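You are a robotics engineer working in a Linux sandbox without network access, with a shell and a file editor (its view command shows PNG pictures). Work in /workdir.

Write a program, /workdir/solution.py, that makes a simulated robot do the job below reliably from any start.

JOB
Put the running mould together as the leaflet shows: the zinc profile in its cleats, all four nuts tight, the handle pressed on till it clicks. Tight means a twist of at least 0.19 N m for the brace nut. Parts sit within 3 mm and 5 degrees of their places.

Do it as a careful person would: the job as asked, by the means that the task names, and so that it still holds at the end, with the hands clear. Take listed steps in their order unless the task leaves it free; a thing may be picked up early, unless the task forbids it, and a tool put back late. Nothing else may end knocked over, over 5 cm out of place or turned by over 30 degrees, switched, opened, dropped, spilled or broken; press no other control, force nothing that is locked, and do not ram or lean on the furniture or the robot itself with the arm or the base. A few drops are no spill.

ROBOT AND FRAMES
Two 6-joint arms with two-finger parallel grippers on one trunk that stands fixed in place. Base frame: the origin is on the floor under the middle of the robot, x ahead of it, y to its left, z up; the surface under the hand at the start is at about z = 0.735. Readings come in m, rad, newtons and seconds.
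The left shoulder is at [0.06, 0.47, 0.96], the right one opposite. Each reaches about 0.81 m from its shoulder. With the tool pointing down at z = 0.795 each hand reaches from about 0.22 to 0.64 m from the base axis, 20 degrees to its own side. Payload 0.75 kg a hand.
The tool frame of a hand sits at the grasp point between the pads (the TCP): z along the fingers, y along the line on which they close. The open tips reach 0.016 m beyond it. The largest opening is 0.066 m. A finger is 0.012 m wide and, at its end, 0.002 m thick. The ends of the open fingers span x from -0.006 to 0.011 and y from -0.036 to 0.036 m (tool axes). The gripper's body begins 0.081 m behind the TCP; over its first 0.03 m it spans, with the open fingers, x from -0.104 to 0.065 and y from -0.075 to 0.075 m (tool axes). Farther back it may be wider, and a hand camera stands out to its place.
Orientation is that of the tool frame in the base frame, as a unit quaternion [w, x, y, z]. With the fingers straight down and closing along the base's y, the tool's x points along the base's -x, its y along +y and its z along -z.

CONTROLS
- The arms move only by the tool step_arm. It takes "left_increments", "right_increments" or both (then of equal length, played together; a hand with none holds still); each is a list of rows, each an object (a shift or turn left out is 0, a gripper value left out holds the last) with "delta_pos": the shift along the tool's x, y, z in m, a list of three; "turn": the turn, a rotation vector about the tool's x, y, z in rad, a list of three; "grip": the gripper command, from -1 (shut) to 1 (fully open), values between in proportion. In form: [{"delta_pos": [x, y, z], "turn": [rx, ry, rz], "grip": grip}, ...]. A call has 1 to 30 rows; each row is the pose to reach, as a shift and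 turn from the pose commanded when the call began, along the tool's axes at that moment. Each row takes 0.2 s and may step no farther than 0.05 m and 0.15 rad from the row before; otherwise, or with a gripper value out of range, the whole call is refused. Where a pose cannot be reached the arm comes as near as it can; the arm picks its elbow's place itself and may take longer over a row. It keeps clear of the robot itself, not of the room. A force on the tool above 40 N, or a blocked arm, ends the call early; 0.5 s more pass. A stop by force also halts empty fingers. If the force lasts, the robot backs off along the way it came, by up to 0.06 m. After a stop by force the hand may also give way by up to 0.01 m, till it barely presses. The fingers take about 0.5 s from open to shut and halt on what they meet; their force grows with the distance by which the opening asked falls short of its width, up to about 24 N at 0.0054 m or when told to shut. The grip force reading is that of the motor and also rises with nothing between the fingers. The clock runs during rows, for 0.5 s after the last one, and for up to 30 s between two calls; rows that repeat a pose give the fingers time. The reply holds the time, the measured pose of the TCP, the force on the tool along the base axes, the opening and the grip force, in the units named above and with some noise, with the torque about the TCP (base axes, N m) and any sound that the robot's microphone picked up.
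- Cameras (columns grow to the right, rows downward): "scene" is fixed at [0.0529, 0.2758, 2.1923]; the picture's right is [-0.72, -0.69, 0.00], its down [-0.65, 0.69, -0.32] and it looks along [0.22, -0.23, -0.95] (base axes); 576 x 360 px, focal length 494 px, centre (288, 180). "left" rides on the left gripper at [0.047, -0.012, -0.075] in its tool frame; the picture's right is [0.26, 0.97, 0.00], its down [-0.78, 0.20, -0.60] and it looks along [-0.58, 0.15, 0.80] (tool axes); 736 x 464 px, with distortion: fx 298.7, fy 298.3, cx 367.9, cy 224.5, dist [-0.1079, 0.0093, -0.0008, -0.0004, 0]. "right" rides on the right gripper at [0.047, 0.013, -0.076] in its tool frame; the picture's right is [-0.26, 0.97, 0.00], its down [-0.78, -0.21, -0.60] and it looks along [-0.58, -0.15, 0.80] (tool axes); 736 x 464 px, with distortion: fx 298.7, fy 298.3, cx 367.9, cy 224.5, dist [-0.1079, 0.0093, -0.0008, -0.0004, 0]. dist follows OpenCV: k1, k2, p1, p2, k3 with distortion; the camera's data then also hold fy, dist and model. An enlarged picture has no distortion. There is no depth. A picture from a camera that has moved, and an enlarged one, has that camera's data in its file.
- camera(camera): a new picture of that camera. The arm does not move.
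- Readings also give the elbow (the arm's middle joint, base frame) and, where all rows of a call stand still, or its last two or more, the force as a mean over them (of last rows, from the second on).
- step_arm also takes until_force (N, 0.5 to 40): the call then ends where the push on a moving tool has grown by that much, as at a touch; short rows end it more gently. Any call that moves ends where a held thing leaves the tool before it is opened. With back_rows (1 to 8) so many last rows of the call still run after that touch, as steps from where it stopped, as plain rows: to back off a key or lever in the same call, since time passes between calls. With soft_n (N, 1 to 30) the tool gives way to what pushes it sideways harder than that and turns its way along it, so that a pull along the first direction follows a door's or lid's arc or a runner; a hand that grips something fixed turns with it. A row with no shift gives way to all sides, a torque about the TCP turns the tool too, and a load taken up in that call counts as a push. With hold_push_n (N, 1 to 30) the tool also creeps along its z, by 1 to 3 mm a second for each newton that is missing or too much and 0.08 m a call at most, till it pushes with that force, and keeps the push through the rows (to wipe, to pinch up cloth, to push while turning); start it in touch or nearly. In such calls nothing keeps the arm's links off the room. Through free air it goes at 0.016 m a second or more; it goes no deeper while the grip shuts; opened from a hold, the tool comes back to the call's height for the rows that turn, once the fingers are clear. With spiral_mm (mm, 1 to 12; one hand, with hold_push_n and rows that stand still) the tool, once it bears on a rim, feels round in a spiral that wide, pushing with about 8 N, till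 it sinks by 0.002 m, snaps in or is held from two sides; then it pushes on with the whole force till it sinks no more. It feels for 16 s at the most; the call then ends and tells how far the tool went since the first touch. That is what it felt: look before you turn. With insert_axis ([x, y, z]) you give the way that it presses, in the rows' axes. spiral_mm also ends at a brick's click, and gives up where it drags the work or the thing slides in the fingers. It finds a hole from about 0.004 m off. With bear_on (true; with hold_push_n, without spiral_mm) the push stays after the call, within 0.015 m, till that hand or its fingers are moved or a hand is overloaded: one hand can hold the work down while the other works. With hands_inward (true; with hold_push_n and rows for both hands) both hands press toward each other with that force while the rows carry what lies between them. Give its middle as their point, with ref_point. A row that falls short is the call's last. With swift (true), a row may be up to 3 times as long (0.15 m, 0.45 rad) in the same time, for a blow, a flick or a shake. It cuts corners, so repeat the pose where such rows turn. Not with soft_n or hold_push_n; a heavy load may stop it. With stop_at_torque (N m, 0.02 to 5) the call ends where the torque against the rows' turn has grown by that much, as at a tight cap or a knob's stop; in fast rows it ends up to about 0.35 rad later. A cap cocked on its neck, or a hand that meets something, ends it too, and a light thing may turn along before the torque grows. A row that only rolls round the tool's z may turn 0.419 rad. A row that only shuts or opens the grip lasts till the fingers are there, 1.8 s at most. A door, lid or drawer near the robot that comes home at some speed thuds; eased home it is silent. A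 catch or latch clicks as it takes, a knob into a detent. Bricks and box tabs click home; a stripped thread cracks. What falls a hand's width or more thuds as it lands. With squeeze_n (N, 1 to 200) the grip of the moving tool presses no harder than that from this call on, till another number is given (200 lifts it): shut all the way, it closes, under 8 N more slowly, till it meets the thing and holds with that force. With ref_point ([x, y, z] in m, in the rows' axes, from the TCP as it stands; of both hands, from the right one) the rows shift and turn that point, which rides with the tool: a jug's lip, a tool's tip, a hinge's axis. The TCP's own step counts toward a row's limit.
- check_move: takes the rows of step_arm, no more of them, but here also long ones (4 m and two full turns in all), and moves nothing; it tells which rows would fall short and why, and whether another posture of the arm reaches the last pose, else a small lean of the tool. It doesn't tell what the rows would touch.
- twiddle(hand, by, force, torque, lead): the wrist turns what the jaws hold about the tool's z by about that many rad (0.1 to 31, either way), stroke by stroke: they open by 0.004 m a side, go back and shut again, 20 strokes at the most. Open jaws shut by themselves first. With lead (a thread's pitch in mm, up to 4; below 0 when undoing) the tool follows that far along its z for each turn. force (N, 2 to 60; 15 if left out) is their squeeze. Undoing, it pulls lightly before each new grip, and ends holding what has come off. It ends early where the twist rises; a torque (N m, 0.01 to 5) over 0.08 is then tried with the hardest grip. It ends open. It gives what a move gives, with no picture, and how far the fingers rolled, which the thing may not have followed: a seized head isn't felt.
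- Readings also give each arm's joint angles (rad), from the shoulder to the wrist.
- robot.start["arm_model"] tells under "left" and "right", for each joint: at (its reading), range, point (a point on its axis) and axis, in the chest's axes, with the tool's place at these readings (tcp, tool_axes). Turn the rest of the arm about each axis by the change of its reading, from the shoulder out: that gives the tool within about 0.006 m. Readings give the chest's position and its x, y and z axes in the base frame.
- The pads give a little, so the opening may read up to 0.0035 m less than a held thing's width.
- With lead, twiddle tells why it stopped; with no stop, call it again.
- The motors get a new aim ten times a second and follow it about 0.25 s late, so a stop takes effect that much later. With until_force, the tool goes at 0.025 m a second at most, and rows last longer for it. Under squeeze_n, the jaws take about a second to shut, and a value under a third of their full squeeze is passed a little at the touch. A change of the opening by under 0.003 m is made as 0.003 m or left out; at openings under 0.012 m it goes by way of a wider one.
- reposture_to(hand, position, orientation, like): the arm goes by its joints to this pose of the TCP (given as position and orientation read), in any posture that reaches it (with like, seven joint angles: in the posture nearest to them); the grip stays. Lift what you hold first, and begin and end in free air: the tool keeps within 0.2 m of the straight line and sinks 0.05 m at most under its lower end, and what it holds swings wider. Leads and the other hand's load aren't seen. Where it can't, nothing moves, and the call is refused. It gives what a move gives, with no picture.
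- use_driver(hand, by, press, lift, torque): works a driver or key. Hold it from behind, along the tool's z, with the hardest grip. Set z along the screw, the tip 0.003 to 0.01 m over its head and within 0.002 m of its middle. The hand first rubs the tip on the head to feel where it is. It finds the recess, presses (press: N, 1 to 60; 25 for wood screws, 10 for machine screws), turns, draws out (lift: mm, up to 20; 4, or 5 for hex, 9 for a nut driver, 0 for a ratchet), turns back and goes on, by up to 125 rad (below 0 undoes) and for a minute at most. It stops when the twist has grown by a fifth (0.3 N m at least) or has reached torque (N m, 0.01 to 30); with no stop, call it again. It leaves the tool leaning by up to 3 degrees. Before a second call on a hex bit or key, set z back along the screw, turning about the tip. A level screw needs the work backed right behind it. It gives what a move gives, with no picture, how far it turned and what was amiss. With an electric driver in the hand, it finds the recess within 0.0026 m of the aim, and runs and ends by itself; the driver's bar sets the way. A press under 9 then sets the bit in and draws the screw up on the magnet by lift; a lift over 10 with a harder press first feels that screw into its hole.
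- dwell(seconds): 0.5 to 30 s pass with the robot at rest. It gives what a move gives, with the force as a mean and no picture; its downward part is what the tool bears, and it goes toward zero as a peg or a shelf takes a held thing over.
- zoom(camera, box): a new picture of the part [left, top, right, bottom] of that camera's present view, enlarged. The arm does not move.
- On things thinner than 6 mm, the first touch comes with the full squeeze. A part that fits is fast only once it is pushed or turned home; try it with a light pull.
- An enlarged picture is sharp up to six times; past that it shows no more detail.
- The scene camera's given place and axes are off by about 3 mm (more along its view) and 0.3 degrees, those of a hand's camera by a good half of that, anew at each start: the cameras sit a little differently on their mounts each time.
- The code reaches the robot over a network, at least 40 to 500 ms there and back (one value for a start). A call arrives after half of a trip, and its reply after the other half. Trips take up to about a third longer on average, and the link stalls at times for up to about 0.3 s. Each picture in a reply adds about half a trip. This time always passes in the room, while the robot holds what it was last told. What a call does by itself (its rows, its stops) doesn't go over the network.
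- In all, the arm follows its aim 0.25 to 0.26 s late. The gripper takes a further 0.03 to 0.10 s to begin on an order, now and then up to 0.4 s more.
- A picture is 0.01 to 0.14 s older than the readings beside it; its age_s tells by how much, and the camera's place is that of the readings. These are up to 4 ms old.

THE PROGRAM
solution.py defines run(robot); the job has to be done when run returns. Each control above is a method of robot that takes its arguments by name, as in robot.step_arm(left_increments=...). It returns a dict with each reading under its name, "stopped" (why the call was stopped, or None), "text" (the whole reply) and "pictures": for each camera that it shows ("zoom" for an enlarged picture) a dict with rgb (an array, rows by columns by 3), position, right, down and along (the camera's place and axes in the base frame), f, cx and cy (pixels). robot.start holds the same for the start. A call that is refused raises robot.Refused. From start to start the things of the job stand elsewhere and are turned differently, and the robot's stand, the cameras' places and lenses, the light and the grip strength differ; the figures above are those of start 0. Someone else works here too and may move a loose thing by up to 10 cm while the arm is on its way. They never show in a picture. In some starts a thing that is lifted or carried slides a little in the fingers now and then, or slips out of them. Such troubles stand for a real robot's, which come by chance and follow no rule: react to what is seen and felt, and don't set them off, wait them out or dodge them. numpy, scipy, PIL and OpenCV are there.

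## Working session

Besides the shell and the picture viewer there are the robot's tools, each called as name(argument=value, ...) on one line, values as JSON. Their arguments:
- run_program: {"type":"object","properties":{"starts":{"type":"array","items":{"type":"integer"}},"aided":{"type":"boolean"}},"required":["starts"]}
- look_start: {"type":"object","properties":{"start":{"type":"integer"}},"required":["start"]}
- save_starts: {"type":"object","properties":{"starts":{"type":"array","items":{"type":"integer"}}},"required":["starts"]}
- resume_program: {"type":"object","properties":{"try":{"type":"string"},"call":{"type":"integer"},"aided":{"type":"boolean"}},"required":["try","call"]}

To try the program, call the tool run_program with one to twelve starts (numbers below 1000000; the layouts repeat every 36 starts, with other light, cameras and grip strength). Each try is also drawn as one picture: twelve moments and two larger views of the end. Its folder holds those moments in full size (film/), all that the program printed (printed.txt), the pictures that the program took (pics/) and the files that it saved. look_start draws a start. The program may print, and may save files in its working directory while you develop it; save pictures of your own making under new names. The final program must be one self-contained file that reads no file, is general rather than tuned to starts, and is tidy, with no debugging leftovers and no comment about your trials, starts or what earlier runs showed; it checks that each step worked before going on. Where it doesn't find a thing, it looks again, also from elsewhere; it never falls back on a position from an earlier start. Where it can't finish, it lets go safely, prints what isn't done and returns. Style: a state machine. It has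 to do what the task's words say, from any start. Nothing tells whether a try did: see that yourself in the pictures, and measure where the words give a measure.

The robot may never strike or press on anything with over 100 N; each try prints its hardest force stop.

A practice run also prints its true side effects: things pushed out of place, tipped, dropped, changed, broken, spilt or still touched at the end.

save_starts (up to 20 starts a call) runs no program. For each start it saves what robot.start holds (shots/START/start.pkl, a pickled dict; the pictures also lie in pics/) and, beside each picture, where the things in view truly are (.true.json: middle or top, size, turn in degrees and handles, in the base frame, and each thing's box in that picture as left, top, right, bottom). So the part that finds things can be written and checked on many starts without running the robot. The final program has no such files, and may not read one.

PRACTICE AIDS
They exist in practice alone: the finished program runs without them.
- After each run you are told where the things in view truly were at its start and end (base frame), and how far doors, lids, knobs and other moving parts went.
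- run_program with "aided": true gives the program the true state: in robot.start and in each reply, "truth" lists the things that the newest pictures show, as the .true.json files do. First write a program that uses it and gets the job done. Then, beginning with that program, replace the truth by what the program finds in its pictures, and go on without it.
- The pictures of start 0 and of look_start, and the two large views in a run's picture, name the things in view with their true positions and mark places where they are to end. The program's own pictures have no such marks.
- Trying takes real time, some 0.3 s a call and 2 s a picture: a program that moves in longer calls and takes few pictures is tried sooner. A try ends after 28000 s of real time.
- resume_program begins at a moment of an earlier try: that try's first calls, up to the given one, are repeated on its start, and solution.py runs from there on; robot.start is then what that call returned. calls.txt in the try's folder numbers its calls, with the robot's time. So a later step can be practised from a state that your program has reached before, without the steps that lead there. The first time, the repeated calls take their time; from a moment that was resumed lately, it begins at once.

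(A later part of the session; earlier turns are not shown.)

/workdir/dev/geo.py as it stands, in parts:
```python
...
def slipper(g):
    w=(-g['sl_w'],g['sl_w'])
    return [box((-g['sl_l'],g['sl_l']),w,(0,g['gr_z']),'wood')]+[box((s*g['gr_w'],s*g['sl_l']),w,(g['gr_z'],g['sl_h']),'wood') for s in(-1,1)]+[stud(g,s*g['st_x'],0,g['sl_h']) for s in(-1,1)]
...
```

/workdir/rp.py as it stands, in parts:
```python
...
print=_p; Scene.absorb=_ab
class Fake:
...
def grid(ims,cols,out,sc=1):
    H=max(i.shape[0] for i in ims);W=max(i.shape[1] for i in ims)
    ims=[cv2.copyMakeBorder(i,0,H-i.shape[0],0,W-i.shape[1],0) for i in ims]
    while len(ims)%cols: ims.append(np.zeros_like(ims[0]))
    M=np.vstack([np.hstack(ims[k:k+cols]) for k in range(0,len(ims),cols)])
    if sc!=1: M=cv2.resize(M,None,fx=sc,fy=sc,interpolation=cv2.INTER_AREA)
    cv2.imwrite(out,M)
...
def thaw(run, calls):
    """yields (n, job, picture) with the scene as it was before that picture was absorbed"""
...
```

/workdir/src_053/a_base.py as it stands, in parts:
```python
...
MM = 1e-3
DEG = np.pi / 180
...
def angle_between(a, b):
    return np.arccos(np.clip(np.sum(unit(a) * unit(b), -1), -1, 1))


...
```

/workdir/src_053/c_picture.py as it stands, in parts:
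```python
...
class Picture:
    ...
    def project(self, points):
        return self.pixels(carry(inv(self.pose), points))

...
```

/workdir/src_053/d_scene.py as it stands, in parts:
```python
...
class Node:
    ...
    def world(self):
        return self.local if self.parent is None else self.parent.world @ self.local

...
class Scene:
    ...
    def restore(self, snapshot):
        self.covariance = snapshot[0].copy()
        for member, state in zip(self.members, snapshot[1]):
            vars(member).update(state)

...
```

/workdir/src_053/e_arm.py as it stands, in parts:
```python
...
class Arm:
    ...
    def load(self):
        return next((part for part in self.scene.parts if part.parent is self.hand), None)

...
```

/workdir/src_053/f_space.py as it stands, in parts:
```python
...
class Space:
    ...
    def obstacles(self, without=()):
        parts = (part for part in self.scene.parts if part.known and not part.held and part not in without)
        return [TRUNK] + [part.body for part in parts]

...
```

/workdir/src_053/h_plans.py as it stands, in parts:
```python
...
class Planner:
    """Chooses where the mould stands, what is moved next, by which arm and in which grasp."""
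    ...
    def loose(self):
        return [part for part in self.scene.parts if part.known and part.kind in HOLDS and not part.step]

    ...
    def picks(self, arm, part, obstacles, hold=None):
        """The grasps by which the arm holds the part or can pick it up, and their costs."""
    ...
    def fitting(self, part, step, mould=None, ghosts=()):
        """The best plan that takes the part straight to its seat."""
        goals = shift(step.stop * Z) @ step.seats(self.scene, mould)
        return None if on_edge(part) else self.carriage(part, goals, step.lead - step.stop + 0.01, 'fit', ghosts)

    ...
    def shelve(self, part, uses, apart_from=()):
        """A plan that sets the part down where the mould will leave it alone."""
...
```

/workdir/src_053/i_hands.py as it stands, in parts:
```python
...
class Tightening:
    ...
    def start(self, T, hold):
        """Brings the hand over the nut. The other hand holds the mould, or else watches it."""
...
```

```bash
cd /workdir && grep -n "^==\|PLAN\|Setback\|Done\|permits\|NEWPLACE\|no way\|upright" runs/054_start192/log.txt | cut -c1-200 | tail -90; ls runs/054_start192/*.pkl | tail -8
```

```text
284:== check call 410 t 677 cpu 130
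291:== tick call 415 t 677 cpu 131
292:Done: a pillar on the far stud
293:== choose call 415 t 677 cpu 131
294:   PLAN fit pillar by left cost 0.0 from [345.  470.  744.4] tilt 0 to [323.8 220.5 768.2] slants 0 0 w 33.8
295:== pick call 415 t 677 cpu 133
301:   PLAN fit pillar by left cost 0.0 from [348.5 471.7 792.4] tilt 2 to [323.8 220.5 768.2] slants 1 1 w 20.9
302:== fit call 429 t 704 cpu 134
340:== check call 472 t 750 cpu 144
347:== tick call 477 t 750 cpu 146
348:Done: a pillar on the near stud
349:== choose call 477 t 750 cpu 146
350:   PLAN fit long brace by left cost 0.1 from [598.3 359.6 752.2] tilt 0 to [373.4 140.3 828.9] slants 0 0 w 33.5
351:== pick call 477 t 750 cpu 148
357:   PLAN fit long brace by left cost 0.0 from [597.8 357.5 794.4] tilt 0 to [373.5 140.3 828.9] slants 0 0 w 21.6
358:== fit call 492 t 779 cpu 149
381:== check call 519 t 814 cpu 157
388:== tick call 524 t 814 cpu 159
389:Done: the long brace on its studs
390:== choose call 524 t 814 cpu 159
391:   PLAN fit short brace by left cost 0.0 from [538.2 359.6 752.2] tilt 0 to [473.7 168.4 828.8] slants 0 0 w 34.6
392:== pick call 524 t 814 cpu 161
398:   PLAN fit short brace by left cost 0.0 from [539.4 359.2 795.3] tilt 0 to [473.6 168.2 829. ] slants 0 0 w 21.6
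399:== fit call 539 t 841 cpu 162
431:== check call 580 t 886 cpu 172
438:== tick call 585 t 886 cpu 174
439:Done: the short brace on its studs
440:== choose call 585 t 886 cpu 174
441:   PLAN fit nut by left cost 0.2 from [465.3 501.6 744.3] tilt 0 to [524.2 217.9 845.4] slants 0 0 w 34.6
442:== pick call 585 t 886 cpu 177
448:   PLAN fit nut by left cost 0.1 from [464.9 503.4 791.7] tilt 3 to [524.1 217.9 845.4] slants 0 3 w 24.1
449:== fit call 596 t 911 cpu 179
472:== check call 627 t 947 cpu 185
479:== choose call 632 t 947 cpu 187
480:== tighten call 632 t 947 cpu 187
481:   upright left hold w26 slant 30 cost 5.9
515:== tick call 753 t 1136 cpu 194
516:Done: a tight nut on the far stud
517:== choose call 753 t 1136 cpu 194
518:   PLAN slide stock by left cost 0.0 from [422.2 220.3 744.6] tilt 0 to [422.1  54.4 744.2] slants 0 0 w 37.1
519:== slide call 753 t 1136 cpu 194
531:== choose call 778 t 1176 cpu 199
532:   PLAN fit nut by left cost 0.2 from [504.2 469.9 744.2] tilt 1 to [325.9  57.3 844.9] slants 1 0 w 30.6
533:== pick call 778 t 1176 cpu 201
539:   PLAN fit nut by left cost 0.1 from [503.2 470.3 789.3] tilt 3 to [325.9  57.5 844.9] slants 1 3 w 25.6
540:== fit call 788 t 1195 cpu 202
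543:Setback in fit: the nut slipped out of the fingers
544:== recover call 789 t 1198 cpu 202
545:== choose call 792 t 1204 cpu 202
546:== search call 792 t 1204 cpu 202
566:== choose call 805 t 1225 cpu 209
567:   PLAN fit nut by right cost 0.9 from [ 502.2 -350.9  744.7] tilt 1 to [326.1  57.5 844.9] slants 14 15 w 51.5
568:== pick call 805 t 1225 cpu 211
574:   PLAN fit nut by right cost 0.5 from [ 502.9 -349.5  791.5] tilt 2 to [326.   57.5 844.9] slants 15 13 w 25.6
575:== fit call 820 t 1254 cpu 212
595:== check call 853 t 1294 cpu 218
602:== choose call 858 t 1294 cpu 220
603:== tighten call 858 t 1294 cpu 220
604:   upright left hold w26 slant 22 cost 5.5
638:== tick call 986 t 1490 cpu 227
639:Done: a tight nut on the near stud
640:== choose call 986 t 1490 cpu 227
641:   PLAN fit nut by right cost 1.1 from [ 651.6 -287.9  744.6] tilt 0 to [426.6 -40.6 845.3] slants 15 15 w 38.5
642:== pick call 986 t 1490 cpu 229
648:   PLAN fit nut by right cost 0.3 from [ 649.7 -290.   784.4] tilt 1 to [426.7 -40.6 845.3] slants 14 13 w 25.9
649:== fit call 1001 t 1513 cpu 230
678:== check call 1038 t 1554 cpu 239
685:== choose call 1043 t 1554 cpu 241
686:== tighten call 1043 t 1554 cpu 241
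687:   upright right hold w18 slant 45 cost 1.8
721:== tick call 1176 t 1760 cpu 251
722:Done: a tight nut on the middle stud
723:== choose call 1176 t 1760 cpu 251
724:   PLAN slide stock by left cost 0.0 from [423.5  57.4 744.6] tilt 0 to [423.6  99.7 744.8] slants 0 0 w 30.6
725:== slide call 1176 t 1760 cpu 254
732:== choose call 1193 t 1790 cpu 256
733:   PLAN slide stock by left cost 0.0 from [422.8  99.  744.9] tilt 0 to [422.8 129.8 744.8] slants 0 0 w 30.6
734:== slide call 1193 t 1790 cpu 259
740:== choose call 1207 t 1812 cpu 260
741:   PLAN slide stock by left cost 0.2 from [421.3 126.3 744.9] tilt 0 to [421.2  24.7 744.8] slants 0 0 w 30.6
742:== slide call 1207 t 1812 cpu 261
752:== choose call 1227 t 1840 cpu 264
753:   PLAN slide stock by left cost 0.2 from [423.3  25.1 744.9] tilt 0 to [423.4 129.7 744.8] slants 0 0 w 30.6
754:== slide call 1227 t 1840 cpu 267
763:== choose call 1245 t 1868 cpu 270
764:   PLAN slide stock by left cost 1.3 from [421.6 129.  744.9] tilt 0 to [421.5 -65.3 744.9] slants 22 22 w 30.6
765:== slide call 1245 t 1868 cpu 273
780:== choose call 1276 t 1912 cpu 278
781:There is no way to get on with a tight nut on the end stud
782:== give_up call 1276 t 1912 cpu 281
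runs/054_start192/cp820_fit.pkl
runs/054_start192/cp83_choose.pkl
runs/054_start192/cp853_check.pkl
runs/054_start192/cp858_choose.pkl
runs/054_start192/cp858_tighten.pkl
runs/054_start192/cp94_set_down.pkl
runs/054_start192/cp986_choose.pkl
runs/054_start192/frames.pkl
```

```bash
cd /workdir && grep -n "^==\|PLAN\|Setback\|Done\|permits\|no way\|upright\|   at" runs/054_start185/log.txt | cut -c1-200 | grep -n -B6 -A6 "does not slide"; grep -c permits runs/054_start*/log.txt; grep -h permits runs/054_start*/log.txt | sort | uniq -c
```

```text
127-812:== tick call 1402 t 2369 cpu 302
128-813:Done: a tight nut on the end stud
129-814:== choose call 1402 t 2369 cpu 302
130-815:   PLAN slide stock by left cost 1.1 from [466.2  -4.  744.3] tilt 0 to [466.5 164.7 744.5] slants 15 15 w 30.4
131-816:== slide call 1402 t 2369 cpu 302
132-823:   at 1415 slide:2243 < slide:2669
133:824:Setback in slide: the mould does not slide to its place
134-825:== recover call 1415 t 2388 cpu 303
135-826:== choose call 1418 t 2396 cpu 303
136-827:   PLAN slide stock by left cost 1.1 from [465.   -2.  744.5] tilt 0 to [465.3 164.7 744.4] slants 15 15 w 30.4
137-828:== slide call 1418 t 2396 cpu 304
138-835:   at 1433 slide:2243 < slide:2669
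139:836:Setback in slide: the mould does not slide to its place
140-837:== recover call 1433 t 2415 cpu 305
141-838:== choose call 1436 t 2423 cpu 305
142-839:   PLAN slide stock by left cost 1.0 from [464.   -0.3 744.5] tilt 0 to [464.3 164.6 744.4] slants 15 15 w 30.4
143-840:== slide call 1436 t 2423 cpu 305
144-847:   at 1451 slide:2243 < slide:2669
145:848:Setback in slide: the mould does not slide to its place
146-849:== recover call 1451 t 2448 cpu 307
147-850:== choose call 1453 t 2454 cpu 307
148-851:   PLAN slide stock by left cost 0.9 from [463.4   1.7 744.4] tilt 0 to [463.7 164.6 744.3] slants 15 15 w 30.4
149-852:== slide call 1453 t 2454 cpu 307
150-863:== choose call 1480 t 2501 cpu 311
151-864:   PLAN fit handle by left cost 3.7 from [ 390.2 -178.3  744.5] tilt 0 to [463.4 164.2 833.1] slants 45 45 w 30.4
runs/054_start180/log.txt:8
runs/054_start182/log.txt:7
runs/054_start185/log.txt:0
runs/054_start188/log.txt:8
runs/054_start192/log.txt:0
runs/054_start193/log.txt:0
runs/054_start198/log.txt:2
runs/054_start204/log.txt:4
runs/054_start211/log.txt:2
runs/054_start212/log.txt:1
runs/054_start214/log.txt:8
runs/054_start215/log.txt:0
      2    permits left False
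     18    permits left True
      4    permits right False
     16    permits right True
```

View /workdir/runs/054_start192/film.png

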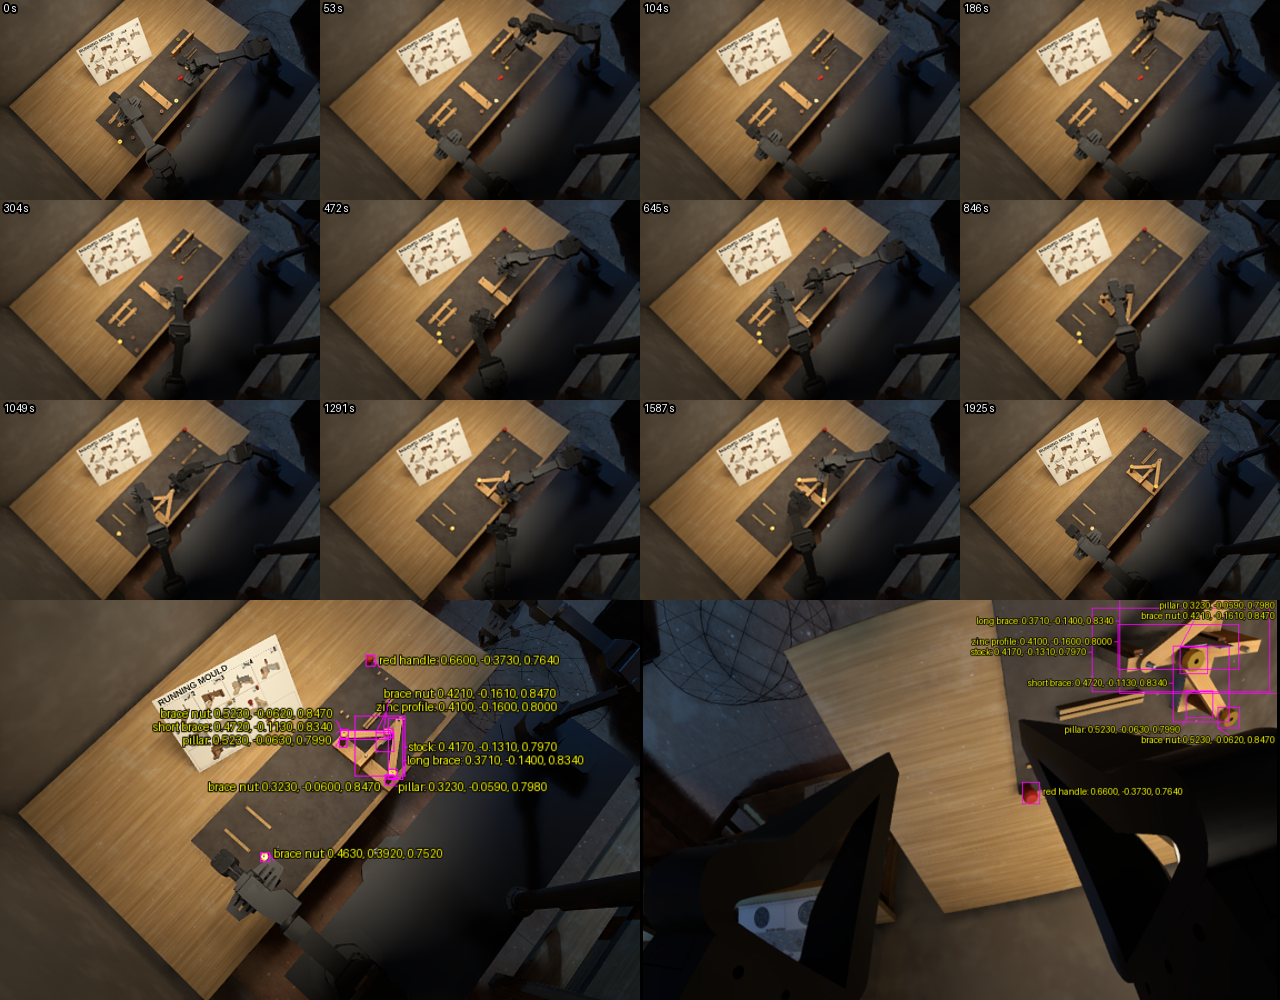

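```bash
cd /workdir && sed -n 540,566p runs/054_start192/log.txt | cut -c1-220; sed -n 1,60p runs/054_start192/log.txt | grep -n "PLAN" | cut -c1-200; grep -n PLAN runs/054_start192/log.txt | head -24 | cut -c1-170; cat rp.py; sed -n 262,330p src/h_plans.py
```

```text
== fit call 788 t 1195 cpu 202
   [789] STOPPED step_arm: stopped in row 6 (left hand): the held thing left the tool; the commanded pose is now the measured one
   at 789 send:787 < send:2943 < follow:826 < travel:1063 < hover:2100 < approach:2323 < fit:2675
Setback in fit: the nut slipped out of the fingers
== recover call 789 t 1198 cpu 202
== choose call 792 t 1204 cpu 202
== search call 792 t 1204 cpu 202
      pic 795 l f298 boar:1.00 slip:0.98 pill:1.00 leaf:1.00
      pic 797 l f298 boar:0.98 slip:0.90 stoc:1.00 long:0.98 pill:1.00
      pic 799 l f298 boar:1.00 leaf:1.00
      pic 801 l f298 boar:1.00 leaf:1.00
      pic 804 l f298 boar:0.94 slip:0.91 stoc:0.85 long:1.00 shor:0.90 zinc:0.81
    board [502.9  59.3 748.9] tilt 0
    leaflet [843.1 104.3 869. ] tilt 0
    slipper [426.1  58.8 797.2] tilt 0
    stock [422.1 -11.7 796.8] tilt 0
    zinc [415.5 -42.2 799.3] tilt 0
    long brace [376.6 -22.  833.8] tilt 0
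    short brace [476.8   8.9 833.5] tilt 0
    pillar [526.2  59.3 798.5] tilt 0
    pillar [326.   57.6 797.9] tilt 0
    nut [526.   60.4 847. ] tilt 0
    nut [ 502.2 -350.9  752.7] tilt 1
    nut [466.5 391.7 752.3] tilt 179
    nut [ 651.5 -287.7  752.5] tilt 0
    handle [ 662.1 -373.7  764.7] tilt 1
== choose call 805 t 1225 cpu 209
53:   PLAN ferry pillar by left cost 0.0 from [390.2 193.6 744.3] tilt 0 to [342.7 470.1 744.3] slants 0 0 w 65.9
60:   PLAN ferry pillar by left cost 0.0 from [390.1 194.6 789.6] tilt 1 to [342.7 470.1 744.3] slants 0 1 w 19.4
53:   PLAN ferry pillar by left cost 0.0 from [390.2 193.6 744.3] tilt 0 to [342.7 470.1 744.3] slants 0 0 w 65.9
60:   PLAN ferry pillar by left cost 0.0 from [390.1 194.6 789.6] tilt 1 to [342.7 470.1 744.3] slants 0 1 w 19.4
66:   PLAN ferry nut by right cost 2.4 from [ 465.4 -158.6  743.5] tilt 0 to [ 502.4 -350.   744.3] slants 8 8 w 65.9
73:   PLAN ferry nut by right cost 0.4 from [ 461.9 -159.6  787.8] tilt 2 to [ 502.4 -350.   744.3] slants 7 9 w 25.9
79:   PLAN ferry nut by left cost 1.4 from [370.5  68.9 744.3] tilt 0 to [502.9 469.8 744.4] slants 0 0 w 32.8
86:   PLAN ferry nut by left cost 0.0 from [369.8  68.7 787.8] tilt 2 to [502.9 469.8 744.4] slants 0 2 w 24.1
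92:   PLAN ferry handle by right cost 4.3 from [457.2 -52.5 754.4] tilt 81 to [ 661.1 -373.1  746.1] slants 29 43 w 38.9
99:   PLAN ferry handle by right cost 1.3 from [456.6 -52.5 800.5] tilt 81 to [ 661.1 -373.1  746.1] slants 29 43 w 29.5
105:   PLAN ferry slipper by left cost 1.0 from [498.1 129.9 744.4] tilt 0 to [419.8  24.7 744.4] slants 7 8 w 37.1
112:   PLAN ferry slipper by left cost 0.3 from [496.  132.  783.7] tilt 0 to [419.8  24.7 744.4] slants 8 7 w 49.7
118:   PLAN fit stock by right cost 0.6 from [ 592.5 -190.8  744.5] tilt 0 to [419.9  25.4 744.3] slants 0 0 w 42.5
125:   PLAN fit stock by right cost 0.2 from [ 590.4 -194.5  771.6] tilt 1 to [419.9  25.4 744.3] slants 2 2 w 17.6
162:   PLAN fit zinc by right cost 0.2 from [ 507.8 -235.7  744.4] tilt 1 to [410.9 -74.1 767.1] slants 1 0 w 30.6
169:   PLAN fit zinc by right cost 0.1 from [ 504.2 -233.8  786.4] tilt 3 to [410.7 -74.  767.1] slants 2 2 w 1.1
224:   PLAN slide stock by left cost 0.2 from [419.7  25.4 745.2] tilt 0 to [419.8 219.8 744.8] slants 0 0 w 62.6
238:   PLAN fit pillar by left cost 0.0 from [415.2 431.1 744.5] tilt 0 to [519.6 220.5 768.1] slants 0 0 w 30.6
245:   PLAN fit pillar by left cost 0.0 from [418.3 429.5 792. ] tilt 2 to [519.5 220.5 768.1] slants 1 1 w 20.9
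294:   PLAN fit pillar by left cost 0.0 from [345.  470.  744.4] tilt 0 to [323.8 220.5 768.2] slants 0 0 w 33.8
301:   PLAN fit pillar by left cost 0.0 from [348.5 471.7 792.4] tilt 2 to [323.8 220.5 768.2] slants 1 1 w 20.9
350:   PLAN fit long brace by left cost 0.1 from [598.3 359.6 752.2] tilt 0 to [373.4 140.3 828.9] slants 0 0 w 33.5
357:   PLAN fit long brace by left cost 0.0 from [597.8 357.5 794.4] tilt 0 to [373.5 140.3 828.9] slants 0 0 w 21.6
391:   PLAN fit short brace by left cost 0.0 from [538.2 359.6 752.2] tilt 0 to [473.7 168.4 828.8] slants 0 0 w 34.6
398:   PLAN fit short brace by left cost 0.0 from [539.4 359.2 795.3] tilt 0 to [473.6 168.2 829. ] slants 0 0 w 21.6
441:   PLAN fit nut by left cost 0.2 from [465.3 501.6 744.3] tilt 0 to [524.2 217.9 845.4] slants 0 0 w 34.6
import glob,pickle,sys,time,json
for f in sorted(glob.glob('/workdir/src/*.py')): exec(compile(open(f).read(),f,'exec'))
_p=print; _ab=Scene.absorb
exec(open('/workdir/exp/dbg.py').read())
print=_p; Scene.absorb=_ab
class Fake:
    def __init__(s,start): s.start=start
def grid(ims,cols,out,sc=1):
    H=max(i.shape[0] for i in ims);W=max(i.shape[1] for i in ims)
    ims=[cv2.copyMakeBorder(i,0,H-i.shape[0],0,W-i.shape[1],0) for i in ims]
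    while len(ims)%cols: ims.append(np.zeros_like(ims[0]))
    M=np.vstack([np.hstack(ims[k:k+cols]) for k in range(0,len(ims),cols)])
    if sc!=1: M=cv2.resize(M,None,fx=sc,fy=sc,interpolation=cv2.INTER_AREA)
    cv2.imwrite(out,M)
def replay(run):
    """yields (scene, rig, space, eyes, call name, picture) for every picture of a logged run; board found on the first"""
    L=pickle.load(open(f'/workdir/runs/{run}/log.pkl','rb'))
    scene,rig,space,eyes=make(Fake(L[0][2]))
    scene.things={}
    for name,kw,o in L:
        for t in o.get('truth') or []: scene.things[tuple(t['centre'])]=t
    for name,(x,y,z,yaw) in START_PLACES.items():
        part=next(p for p in scene.parts if p.name==name)
        part.attach(eyes.board,shift(np.array([x,y,z])*MM)@spin(Z,yaw*DEG),sigmas((2,2,.05),(.03,1 if name=='zinc' else .03,1.5))); part.known=True
    for name,kw,o in L[1:]:
        for arm in rig.arms:
            if arm.side+'_position' in o: arm.read(o)
        if name in('camera','zoom'):
            arm=rig.left if kw['camera']=='left' else rig.right
            pic=Picture(o['pictures']['zoom' if name=='zoom' else arm.side],arm)
            if not eyes.board.known: eyes.find_board(pic)
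            yield scene,rig,space,eyes,name,pic
RUNS=[f'012_start{k}' for k in (3,5,16,28,32,35)]
def dataset(run,DATA=[]):
    """scene with the board at (0,0,.744), pinned pictures, true small things"""
    if not DATA: DATA.append(pickle.load(open('/workdir/data.pkl','rb')))
    D,things,P=DATA[0][run]
    scene,rig,space,eyes=make(Fake(pickle.load(open('/workdir/shots/0/start.pkl','rb'))))
    B=shift((0,0,BOARD_TOP)); eyes.board.attach(None,B,sigmas(.01,.001)); eyes.board.known=True
    for p in scene.parts[1:]:
        if p.name in P: p.attach(eyes.board,P[p.name],sigmas(.01,.001)); p.known=True
    pics=[]
    for d in D:
        pic=Picture.__new__(Picture); pic.__dict__.update({k:d[k] for k in('rgb','size','focal','centre','lens')})
        pic.arm=rig.left if d['side']=='left' else rig.right; pic.anchor=eyes.board; pic.mount=d['fixed']; pic.blurred={}; pic.to_known=None; pic.name=d['name']
        pic.blockers=[b for T,F in zip(d['tools'],d['fore']) for b in [(FINGERS[s],B@T@shift(s*.033*Y)) for s in(-1,1)]+[(PALM,B@T),([FOREARM],B@F)]]
        pics.append(pic)
    small=[dict(t,at=t['rel']+B[:3,3]) for t in things if t['name'] in('pillar','brace nut','red handle','leaflet')]
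    return scene,rig,space,eyes,pics,small
def thaw(run, calls):
    """yields (n, job, picture) with the scene as it was before that picture was absorbed"""
    import subprocess
    job=Job(Fake(pickle.load(open('/workdir/shots/%d/start.pkl'%(int(run.split('start')[1])%36),'rb')))); sc=job.scene
    f=open(f'/workdir/runs/{run}/frames.pkl','rb')
    while True:
        try: d=pickle.load(f)
        except EOFError: return
        if d['n'] not in calls: continue
        for m,s in zip(sc.members,d['nodes']):
            if isinstance(m,Node):
                m.parent=None if s[0] is None else sc.members[s[0]]; m.local=s[1]
                if s[2] is not None: m.known=s[2]
            else: m.errors,m.q,m.remainder,m.width,m.shoulder,m.lens_place=s; m.correct(np.zeros(9))
        sc.covariance=d['cov'].astype(float)
        p=Picture.__new__(Picture); p.__dict__.update(d['pic']); p.arm=getattr(job.rig,d['side'].replace('scene','overhead')); p.anchor=p.arm.camera; p.blurred={}; p.to_known=None; p.blockers=None
        p.rgb=cv2.imread(subprocess.check_output(['/workdir/pf.py',run,str(d['n'])]).decode().strip())[:,:,::-1]
        yield d['n'],job,p
def zoom_at(run, n, job, wide):
    """the enlarged picture of call n, taken from the same place as the wide one"""
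    import subprocess
    f=subprocess.check_output(['/workdir/pf.py',run,str(n)]).decode().strip(); d=json.load(open(f[:-3]+'json'))
    d['rgb']=cv2.imread(f)[:,:,::-1]; arm=wide.arm
    arm.reading=arm.frames(arm.q)[-1]@arm.remainder
    return Picture(d,arm)
                extra = self.strain(arm, T, 0.02) + self.squeeze(arm, T, width * MM, self.space.obstacles([part]))
                extra[-1] += 3 * angle_between(T[-1, :3, 2], -Z) ** 2 * (part.kind == 'zinc')
                total = cost[k] + extra[:-1].max() + extra[-1]
                plans.append(Plan(total, arm, part, G[k], width * MM, point, 0, 'raise'))
        return cheapest(plan for plan in plans if np.isfinite(plan.cost))

    def upright(self, point, width, obstacles, steadied=False):
        """The best arm and pose for a tool that points straight down at the point, and a hold for the other hand."""
        T = shift(point) @ attitude(np.arange(0, 360, 15) * DEG, 0)
        choices = []
        for arm in self.rig.arms:
            cost = self.strain(arm, T, 0.012)
            some = np.isfinite(cost)
            cost[some] += self.squeeze(arm, T[some], width, obstacles)
            cost += 0.02 * np.abs(np.nan_to_num(arm.joints_for(T)[:, 5]))
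            q = arm.joints_for(T[cost.argmin()])
            hold = self.steadying(self.rig.other(arm), point, q) if steadied and some.any() else None
            choices.append((cost.min() + (0.2 * hold.cost if hold else UNSTEADY), arm, T[cost.argmin()], hold))
        cost, *best = min(choices, key=lambda choice: choice[0])
        if np.isinf(cost):
            raise Failed('no hand reaches there from above')
        return best

    def steadying(self, arm, point, other_q):
        """The arm's best plan for holding the mould while the other hand twists above the point, or None."""
        obstacles, plans = self.space.obstacles() + [([TWISTING_HAND], shift(point))], []
        for name, hold in STEADY_HOLDS:
            part = self.scene.named(name)
            G, cost = self.picks(arm, part, obstacles, hold)
            if len(G):
                T = part.world @ G
                q = arm.joints_for(T)
                cost += 5 * (hand_room(T, span(part, hold), self.space.obstacles([part])) < 2 * MM)
                cost += 50 * np.maximum(arm.sign * (T[:, 1, 3] - point[1]), 0)
                for rise in (0, 0.06):
                    raised = np.array([self.space.raised(arm, one, rise) for one in q])
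                    cost[self.space.apart(arm, raised, other_q) < 0.03] = np.inf
                if np.isfinite(cost).any():
                    plans.append(Plan(cost.min(), arm, part, G[cost.argmin()], span(part, hold), None, 0, 'hold'))
        return cheapest(plans)

    # ------------------------------------------------------------ where the mould stands

    def steady_effort(self, arm, step, places):
        """The least strain of holding the mould at each of these places while the other hand tightens a nut."""
        if step not in self.holding:
            bodies = [(self.scene.named(other.part).solids, other.seats(self.scene, pose())[0])
                      for other in leaflet_steps()[:-1]]
            bodies += [self.slipper.solids, pose()], ([TWISTING_HAND], step.seats(self.scene, pose())[0])
            sets = [(grasps(self.scene.named(name), 76 * DEG, hold)[0], hold[0] * MM) for name, hold in STEADY_HOLDS]
            self.holding[step] = np.concatenate([G[hand_room(G, min(width + 2 * LEEWAY, OPEN), bodies) > 3.5 * MM]
                                                 for G, width in sets])
        T = places @ self.holding[step][:, None]
        return np.where(gaps(carry(T, CAMERA_CASE.corners), [TRUNK]) > 7 * MM, self.strain(arm, T, 0.05), np.inf).min(0)

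    def effort(self, step, places):
        """The least strain of doing the step with the mould at each of these places."""
        part, seats = self.scene.named(step.part), step.seats(self.scene, places)
        efforts = [np.full(len(places), HOPELESS if part.known or part.round else 0)]
        for arm in self.rig.arms:
            if part.round:
                cost = self.ease(arm, seats[:, 0, :3, 3] + (part.corners[:, 2].max() + step.stop) * Z, [0])[0]
                if part.kind == 'nut':
                    cost += np.minimum(0.2 * self.steady_effort(self.rig.other(arm), step, places), UNSTEADY)
                efforts.append(cost)
                continue
            G, cost = self.picks(arm, part, self.space.obstacles([other for other in self.loose() if other.round]))
            if on_edge(part):
                return np.zeros(len(places))
```

```bash
cd /workdir && grep -n "def nut_shape" -A8 src/b_shapes.py; grep -n "def turns_over" -A22 src/g_eyes.py; grep -n "def rested" -A14 src/g_eyes.py; grep -n "def settled" -A22 src/g_eyes.py; grep -n "def restore" -A12 exp/dbg.py; ls runs/054_start192/*.pkl | tr '\n' ' '; cat pf.py
```

```text
113:def nut_shape():
114-    return [lathe([(5, 12.75), (16, 12.75)], 'brass'), lathe([(0, 7.9), (5, 7.9)], 'brass'),
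115-            bore(16, 1, 3.35), bore(0, -1, 3.35)]
116-
117-
118-def handle_shape():
119-    knob = [(14, 10.85), (25.2, 15.35), (35.1, 15.35), (41, 10.9)]
120-    return [lathe([(0, 10.85), (14, 10.85)], 'red'), lathe(knob, 'red'), bore(0, -1, 4.1)]
121-
324:    def turns_over(self, nut, pictures, margin):
325-        """Takes a nut to lie with its collar the other way, if that accounts for more edges. Gives whether it does."""
326-        before, middle, choices = self.scene.snapshot(), np.array(HOLDS['nut'][1][0]) * MM, []
327-        for T in nut.world @ shift(middle) @ spin(X, [0, np.pi]) @ shift(-middle):
328-            share, T = self.agreement(nut, pictures, T)
329-            count = sum(len(self.scene.outline(picture, [nut], 2000)) for picture in pictures)
330-            choices.append(((2 * share - 1) * count, T))
331-            self.scene.restore(before)
332-        turned = choices[1][0] > max(choices[0][0], 0) * (1 + margin) + 30 * margin
333-        if turned:
334-            self.lay_down(nut, choices[1][1])
335-        return turned
336-
337-    def find_fallen(self, part, pictures):
338-        """Finds a long part around where it was last: straight below, toppled or leaning, turned, or rolled."""
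339-        hint, spot, best = levelled(part.world), np.r_[part.centre[:2], BOARD_TOP], (0, 0, None)
340-        tilts = (0, 12, -12, 24, -24, 40, -40) if part.kind == 'brace' else (0, *range(-105, 106, 15))
341-        for picture in pictures:
342-            picture.explain([self.scene.outline(picture, [other], 3000).place(other.world)[0]
343-                             for other in self.scene.parts if other.known])
344-
345-        def candidates():
346-            yield from (shift(-drop * Z) @ hint for drop in np.arange(0, hint[2, 3] - BOARD_TOP + 0.012, 0.012))
129:    def rested(self, part, T):
130-        """These poses of a part, lowered or raised until it lies on the board or the table."""
131-        corners = carry(T, part.corners)
132-        return shift(np.multiply.outer((self.ground(corners) - corners[..., 2]).max(-1), Z)) @ T
133-
134-    def relief(self, without=()):
135-        """A function that gives the height of whatever is known to lie under some points."""
136-        cell, corner, counts, eye = 0.003, np.array([0.05, -0.8]), np.array([300, 540]), np.array([0.5, 0, 100])
137-        cells = np.indices(counts).reshape(2, -1).T
138-        rays = unit(np.c_[corner + cell * cells, np.full(len(cells), BOARD_TOP)] - eye)
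139-        depth = cast(self.space.obstacles(without)[1:], eye, rays)[0]
140-        heights = np.maximum(eye[2] + depth * rays[:, 2], self.board.place[2] - 9 * MM).reshape(counts)
141-
142-        def under(points):
143-            index = np.clip(((points[..., :2] - corner) / cell + 0.5).astype(int), 0, counts - 1)
148:    def settled(self, part, T):
149-        """The pose that a part comes to rest in when it is let go in pose T."""
150-        if part.kind == 'brace' and T[2, 2] < 0:
151-            T = end_for_end(part, T)
152-        return self.rested(part, levelled(T) if angle_between(T[:3, 2], Z) < 50 * DEG else T)
153-
154-    # ------------------------------------------------------------ finding things
155-
156-    def lock_on(self, picture):
157-        """Fits a camera that may be far off to the board and all that is on it. Gives whether they then agree."""
158-        scene = self.scene
159-        best = (0, before := scene.snapshot())
160-        others = [part for part in scene.parts if part.known and part is not self.board]
161-        for _ in range(5):
162-            scene.restore(before)
163-            scene.fit(picture, self.board, along=others)
164-            shares = {part.kind: share for part, share in scene.absorb(picture).items() if share is not None}
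165-            score = np.mean([shares.get('board', 0)] * 3 + list(shares.values()))
166-            best = max(best, (score, scene.snapshot()), key=lambda entry: entry[0])
167-            if score > 0.8 and shares.get('slipper', 1) > 0.7:
168-                break
169-        scene.restore(best[1] if best[0] > 0.55 else before)
170-        return best[0] > 0.55
82:def restore(robot, path):
83-    class U(pickle.Unpickler):
84-        def persistent_load(s, name):
85-            if name == 'Plan':
86-                class Q(tuple):
87-                    def __new__(c, *a): return Plan(*a) if len(a) == len(Plan._fields) else None
88-                return Q
89-            return globals()[name]
90-    job = U(open(path, 'rb')).load(); job.rig.robot = robot
91-    job.planner.holding = {}; job.planner.__dict__.setdefault('shunned', []); job.__dict__.setdefault('choices', 0); job.rig.__dict__.setdefault('clicks', 0)
92-    for k, v in vars(Hands(job.rig, job.scene, job.space, job.eyes)).items(): job.hands.__dict__.setdefault(k, v)
93-    for p in job.scene.parts: p.__dict__.setdefault("fumbled", 0); p.__dict__.setdefault("askew", False)
94-    for f in job.done + [job.fitting]:
runs/054_start192/cp0_choose.pkl runs/054_start192/cp1001_fit.pkl runs/054_start192/cp1038_check.pkl runs/054_start192/cp1043_choose.pkl runs/054_start192/cp1043_tighten.pkl runs/054_start192/cp105_choose.pkl runs/054_start192/cp1176_choose.pkl runs/054_start192/cp117_set_down.pkl runs/054_start192/cp1193_choose.pkl runs/054_start192/cp1207_choose.pkl runs/054_start192/cp1227_choose.pkl runs/054_start192/cp1245_choose.pkl runs/054_start192/cp1276_choose.pkl runs/054_start192/cp128_choose.pkl runs/054_start192/cp142_set_down.pkl runs/054_start192/cp154_choose.pkl runs/054_start192/cp165_set_down.pkl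 runs/054_start192/cp177_choose.pkl runs/054_start192/cp190_set_down.pkl runs/054_start192/cp202_choose.pkl runs/054_start192/cp215_fit.pkl runs/054_start192/cp249_check.pkl runs/054_start192/cp254_choose.pkl runs/054_start192/cp268_fit.pkl runs/054_start192/cp320_check.pkl runs/054_start192/cp325_choose.pkl runs/054_start192/cp350_choose.pkl runs/054_start192/cp363_fit.pkl runs/054_start192/cp410_check.pkl runs/054_start192/cp415_choose.pkl runs/054_start192/cp429_fit.pkl runs/054_start192/cp472_check.pkl runs/054_start192/cp477_choose.pkl runs/054_start192/cp492_fit.pkl runs/054_start192/cp519_check.pkl runs/054_start192/cp524_choose.pkl runs/054_start192/cp539_fit.pkl runs/054_start192/cp580_check.pkl runs/054_start192/cp585_choose.pkl runs/054_start192/cp596_fit.pkl runs/054_start192/cp627_check.pkl runs/054_start192/cp632_choose.pkl runs/054_start192/cp632_tighten.pkl runs/054_start192/cp753_choose.pkl runs/054_start192/cp778_choose.pkl runs/054_start192/cp788_fit.pkl runs/054_start192/cp789_recover.pkl runs/054_start192/cp792_choose.pkl runs/054_start192/cp792_search.pkl runs/054_start192/cp805_choose.pkl runs/054_start192/cp820_fit.pkl runs/054_start192/cp83_choose.pkl runs/054_start192/cp853_check.pkl runs/054_start192/cp858_choose.pkl runs/054_start192/cp858_tighten.pkl runs/054_start192/cp94_set_down.pkl runs/054_start192/cp986_choose.pkl runs/054_start192/frames.pkl #!/usr/bin/env python3
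# pf.py run call... : file names of the pictures taken at these calls
import sys,glob,re
run=sys.argv[1]
calls=[int(l.split()[0]) for l in open(f'/workdir/runs/{run}/calls.txt') if l.split()[-1] in('camera','zoom')]
fs=sorted(glob.glob(f'/workdir/runs/{run}/pics/*.png'),key=lambda f:int(re.match(r'\d+',f.split('/')[-1]).group()))
k=len(fs)-len(calls)
print(" ".join(fs[calls.index(int(c))+k] for c in sys.argv[2:]))
```

```bash
cd /workdir && cat > t.py <<'E'
from rp import *
job=restore(Fake(pickle.load(open('shots/12/start.pkl','rb'))),'runs/054_start192/cp1176_choose.pkl')
P=job.planner
nut=[p for p in P.loose() if p.kind=='nut'][0]
print(nut.world, nut.ferried, nut.fumbled)
for arm in job.rig.arms:
    G,c=P.picks(arm,nut,job.space.obstacles())
    print(arm.side,len(G))
    if len(G): print(np.unique((angle_between((nut.world@G)[:,:3,2],-Z)/DEG).round()), c.min())
step=job.steps[0]
uses=[(s,P.slipper.world) for s in job.steps]
_st=Planner.staging
def st(self,arm,*a):
    r=_st(self,arm,*a); print('staging',arm.side,r and (round(r.cost,2), (r.goal[:3,3]/MM).round(), 'tilt',angle_between(r.goal[:3,2],Z)/DEG,'slants',[angle_between((T@r.grasp)[:3,2],-Z)/DEG for T in (nut.world,r.goal)])); return r
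Planner.staging=st
print(P.fitting(nut,step)); print(P.shelve(nut,uses))
E
OMP_NUM_THREADS=1 python t.py; python pf.py 054_start192 795 797 799 801 804
```

```text
[[-1.   0.  -0.   0.5]
 [ 0.   1.  -0.   0.4]
 [ 0.  -0.  -1.   0.8]
 [ 0.   0.   0.   1. ]] 1 0
left 0
right 0
None
staging left None
staging right None
None
/workdir/runs/054_start192/pics/851_left.png /workdir/runs/054_start192/pics/853_left.png /workdir/runs/054_start192/pics/855_left.png /workdir/runs/054_start192/pics/857_left.png /workdir/runs/054_start192/pics/860_left.png
```

```bash
cd /workdir && cat > t2.py <<'E'
from rp import *
ims=[]
for n,job,p in thaw('054_start192',{795,797,799,801,804,1280}):
    u=p.project(np.array([.4665,.3917,.752])).astype(int)
    print(n,u)
    if 30<u[0]<700 and 30<u[1]<430: ims.append(cv2.resize(p.rgb[u[1]-30:u[1]+30,u[0]-30:u[0]+30,::-1],None,fx=6,fy=6,interpolation=cv2.INTER_CUBIC))
grid(ims,4,'m.png')
E
OMP_NUM_THREADS=1 python t2.py; cat src/f_space.py | sed -n 1,80p; grep -n "^FINGERS\|^PALM\|^FINGER\|^CAMERA_CASE" -A4 src/b_shapes.py
```

```text
795 [395  73]
797 [348  42]
799 [392 117]
801 [353  84]
804 [343  77]

# ---------------------------------------------------------------- free space and paths

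def skin(solids, spacing):
    """Points on the pieces' surfaces, about spacing mm apart."""
    points = []
    for a, b, c in np.concatenate([solid.triangles for solid in solids]):
        steps = np.linspace(0, 1, int(max(norm(b - a), norm(c - a)) / (spacing * MM) * 1.5) + 2)
        u, v = (w.reshape(-1, 1) for w in np.meshgrid(steps, steps))
        points.append((a + u * (b - a) + v * (c - a))[(u + v)[:, 0] < 1.001])
    points = np.concatenate([solid.corners for solid in solids] + points)
    return points[np.unique(np.round(points / (spacing * MM)), axis=0, return_index=True)[1]]


FINGER_SKIN = {side: np.concatenate([skin(FINGERS[side][:1], 5), skin(FINGERS[side][1:], 10)]) for side in (-1, 1)}
PALM_SKIN = np.concatenate([skin(PALM[:2] + [CAMERA_CASE], 11), skin(PALM[2:], 30)])
FOREARM_SKIN = skin([FOREARM], 35)


def gaps(points, bodies, standing=True, far=0.04):
    """Least distance, up to 'far', of each set of points from the bodies. Standing bodies reach down to the floor."""
    flat = points.reshape(-1, 3)
    gap = np.full(len(flat), far)

    def beyond(subset, corners):
        low, high = corners.min(0) - standing * Z, corners.max(0)
        distance = np.maximum(low - flat[subset], flat[subset] - high).max(1)
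        return subset[distance < gap[subset]], distance[distance < gap[subset]]

    for solids, T in bodies:
        pieces = [carry(T, solid.corners) for solid in solids]
        top = max(corners[:, 2].max() for corners in pieces)
        near = beyond(np.flatnonzero(flat[:, 2] < top + far), np.concatenate(pieces))[0]
        for solid, corners in zip(solids, pieces):
            subset, distance = beyond(near, corners)
            if len(subset):
                planes = solid.planes @ inv(T)
                planes = planes[(planes[:, 2] > -0.3) | (not standing)]
                distance = np.maximum(distance, (flat[subset] @ planes[:, :3].T + planes[:, 3]).max(1))
                gap[subset] = np.minimum(gap[subset], distance)
    return gap.reshape(points.shape[:-1]).min(-1)


def hand_room(T, width, obstacles, far=0.04):
    """The hand's least distance from the obstacles at each of these poses of the tool."""
    fingers = np.concatenate([FINGER_SKIN[side] + side * width / 2 * Y for side in (-1, 1)])
    return np.minimum(gaps(carry(T, fingers), obstacles, far=far),
                      gaps(carry(T, PALM_SKIN), obstacles, far=far) - 5 * MM)


class Space:
    """Tells where a hand has room, and takes it there."""

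    def __init__(self, rig, scene):
        self.rig, self.scene = rig, scene

    def obstacles(self, without=()):
        parts = (part for part in self.scene.parts if part.known and not part.held and part not in without)
        return [TRUNK] + [part.body for part in parts]

    @staticmethod
    def room(arm, q, width, obstacles, load=None, far=0.04):
        """The arm's least distance, up to 'far', from the obstacles at each of these sets of joint angles."""
        result = []
        for first in range(0, len(q), 200):
            some = q[first:first + 200]
            tool = arm.tool_at(some)
            rooms = [hand_room(tool, width, obstacles, far),
                     gaps(carry(arm.frames(some)[2], FOREARM_SKIN), obstacles, far=far) - 5 * MM]
            result.append(np.min(rooms if load is None else rooms + [gaps(carry(tool, load), obstacles, far=far)], 0))
        return np.concatenate(result) if result else np.zeros(0)

    def apart(self, arm, q, other_q=None):
        """The arm's least distance from the other arm at each of these sets of joint angles."""
        other = self.rig.other(arm)
        other_q = other.q if other_q is None else other_q
        tool = other.tool_at(other_q)
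        bodies = [(FINGERS[side], tool @ shift(side * OPEN / 2 * Y)) for side in (-1, 1)]
        bodies += [(PALM + [CAMERA_CASE], tool), ([FOREARM], other.frames(other_q)[2])]
        bodies += [(other.load.solids, tool @ other.load.local)] if other.load else []
136:FINGERS = {side: finger_shape(side) for side in (-1, 1)}
137:PALM = [box((-40, 40), (-75, 75), (-125, -81), 'black', True), box((-104, -40), (-32, 32), (-128, -81), 'black', True),
138-        lathe([(-235, 38), (-125, 38)], 'black', sides=12, backdrop=True)]
139:CAMERA_CASE = box((40, 80), (-40, 40), (-125, -68), 'black', True)
140-FOREARM = lathe([(-30, 42), (335, 42)], 'black', sides=12, backdrop=True)
141-TRUNK = ([box((-300, 181), (-610, 610), (800, 837), 'black', True)]  # the plate that the arms stand on, and their feet
142-         + [lathe([(837, 69), (1010, 69)], 'black', 60, y, 16, True) for y in (-470, 470)], pose())
143-
```

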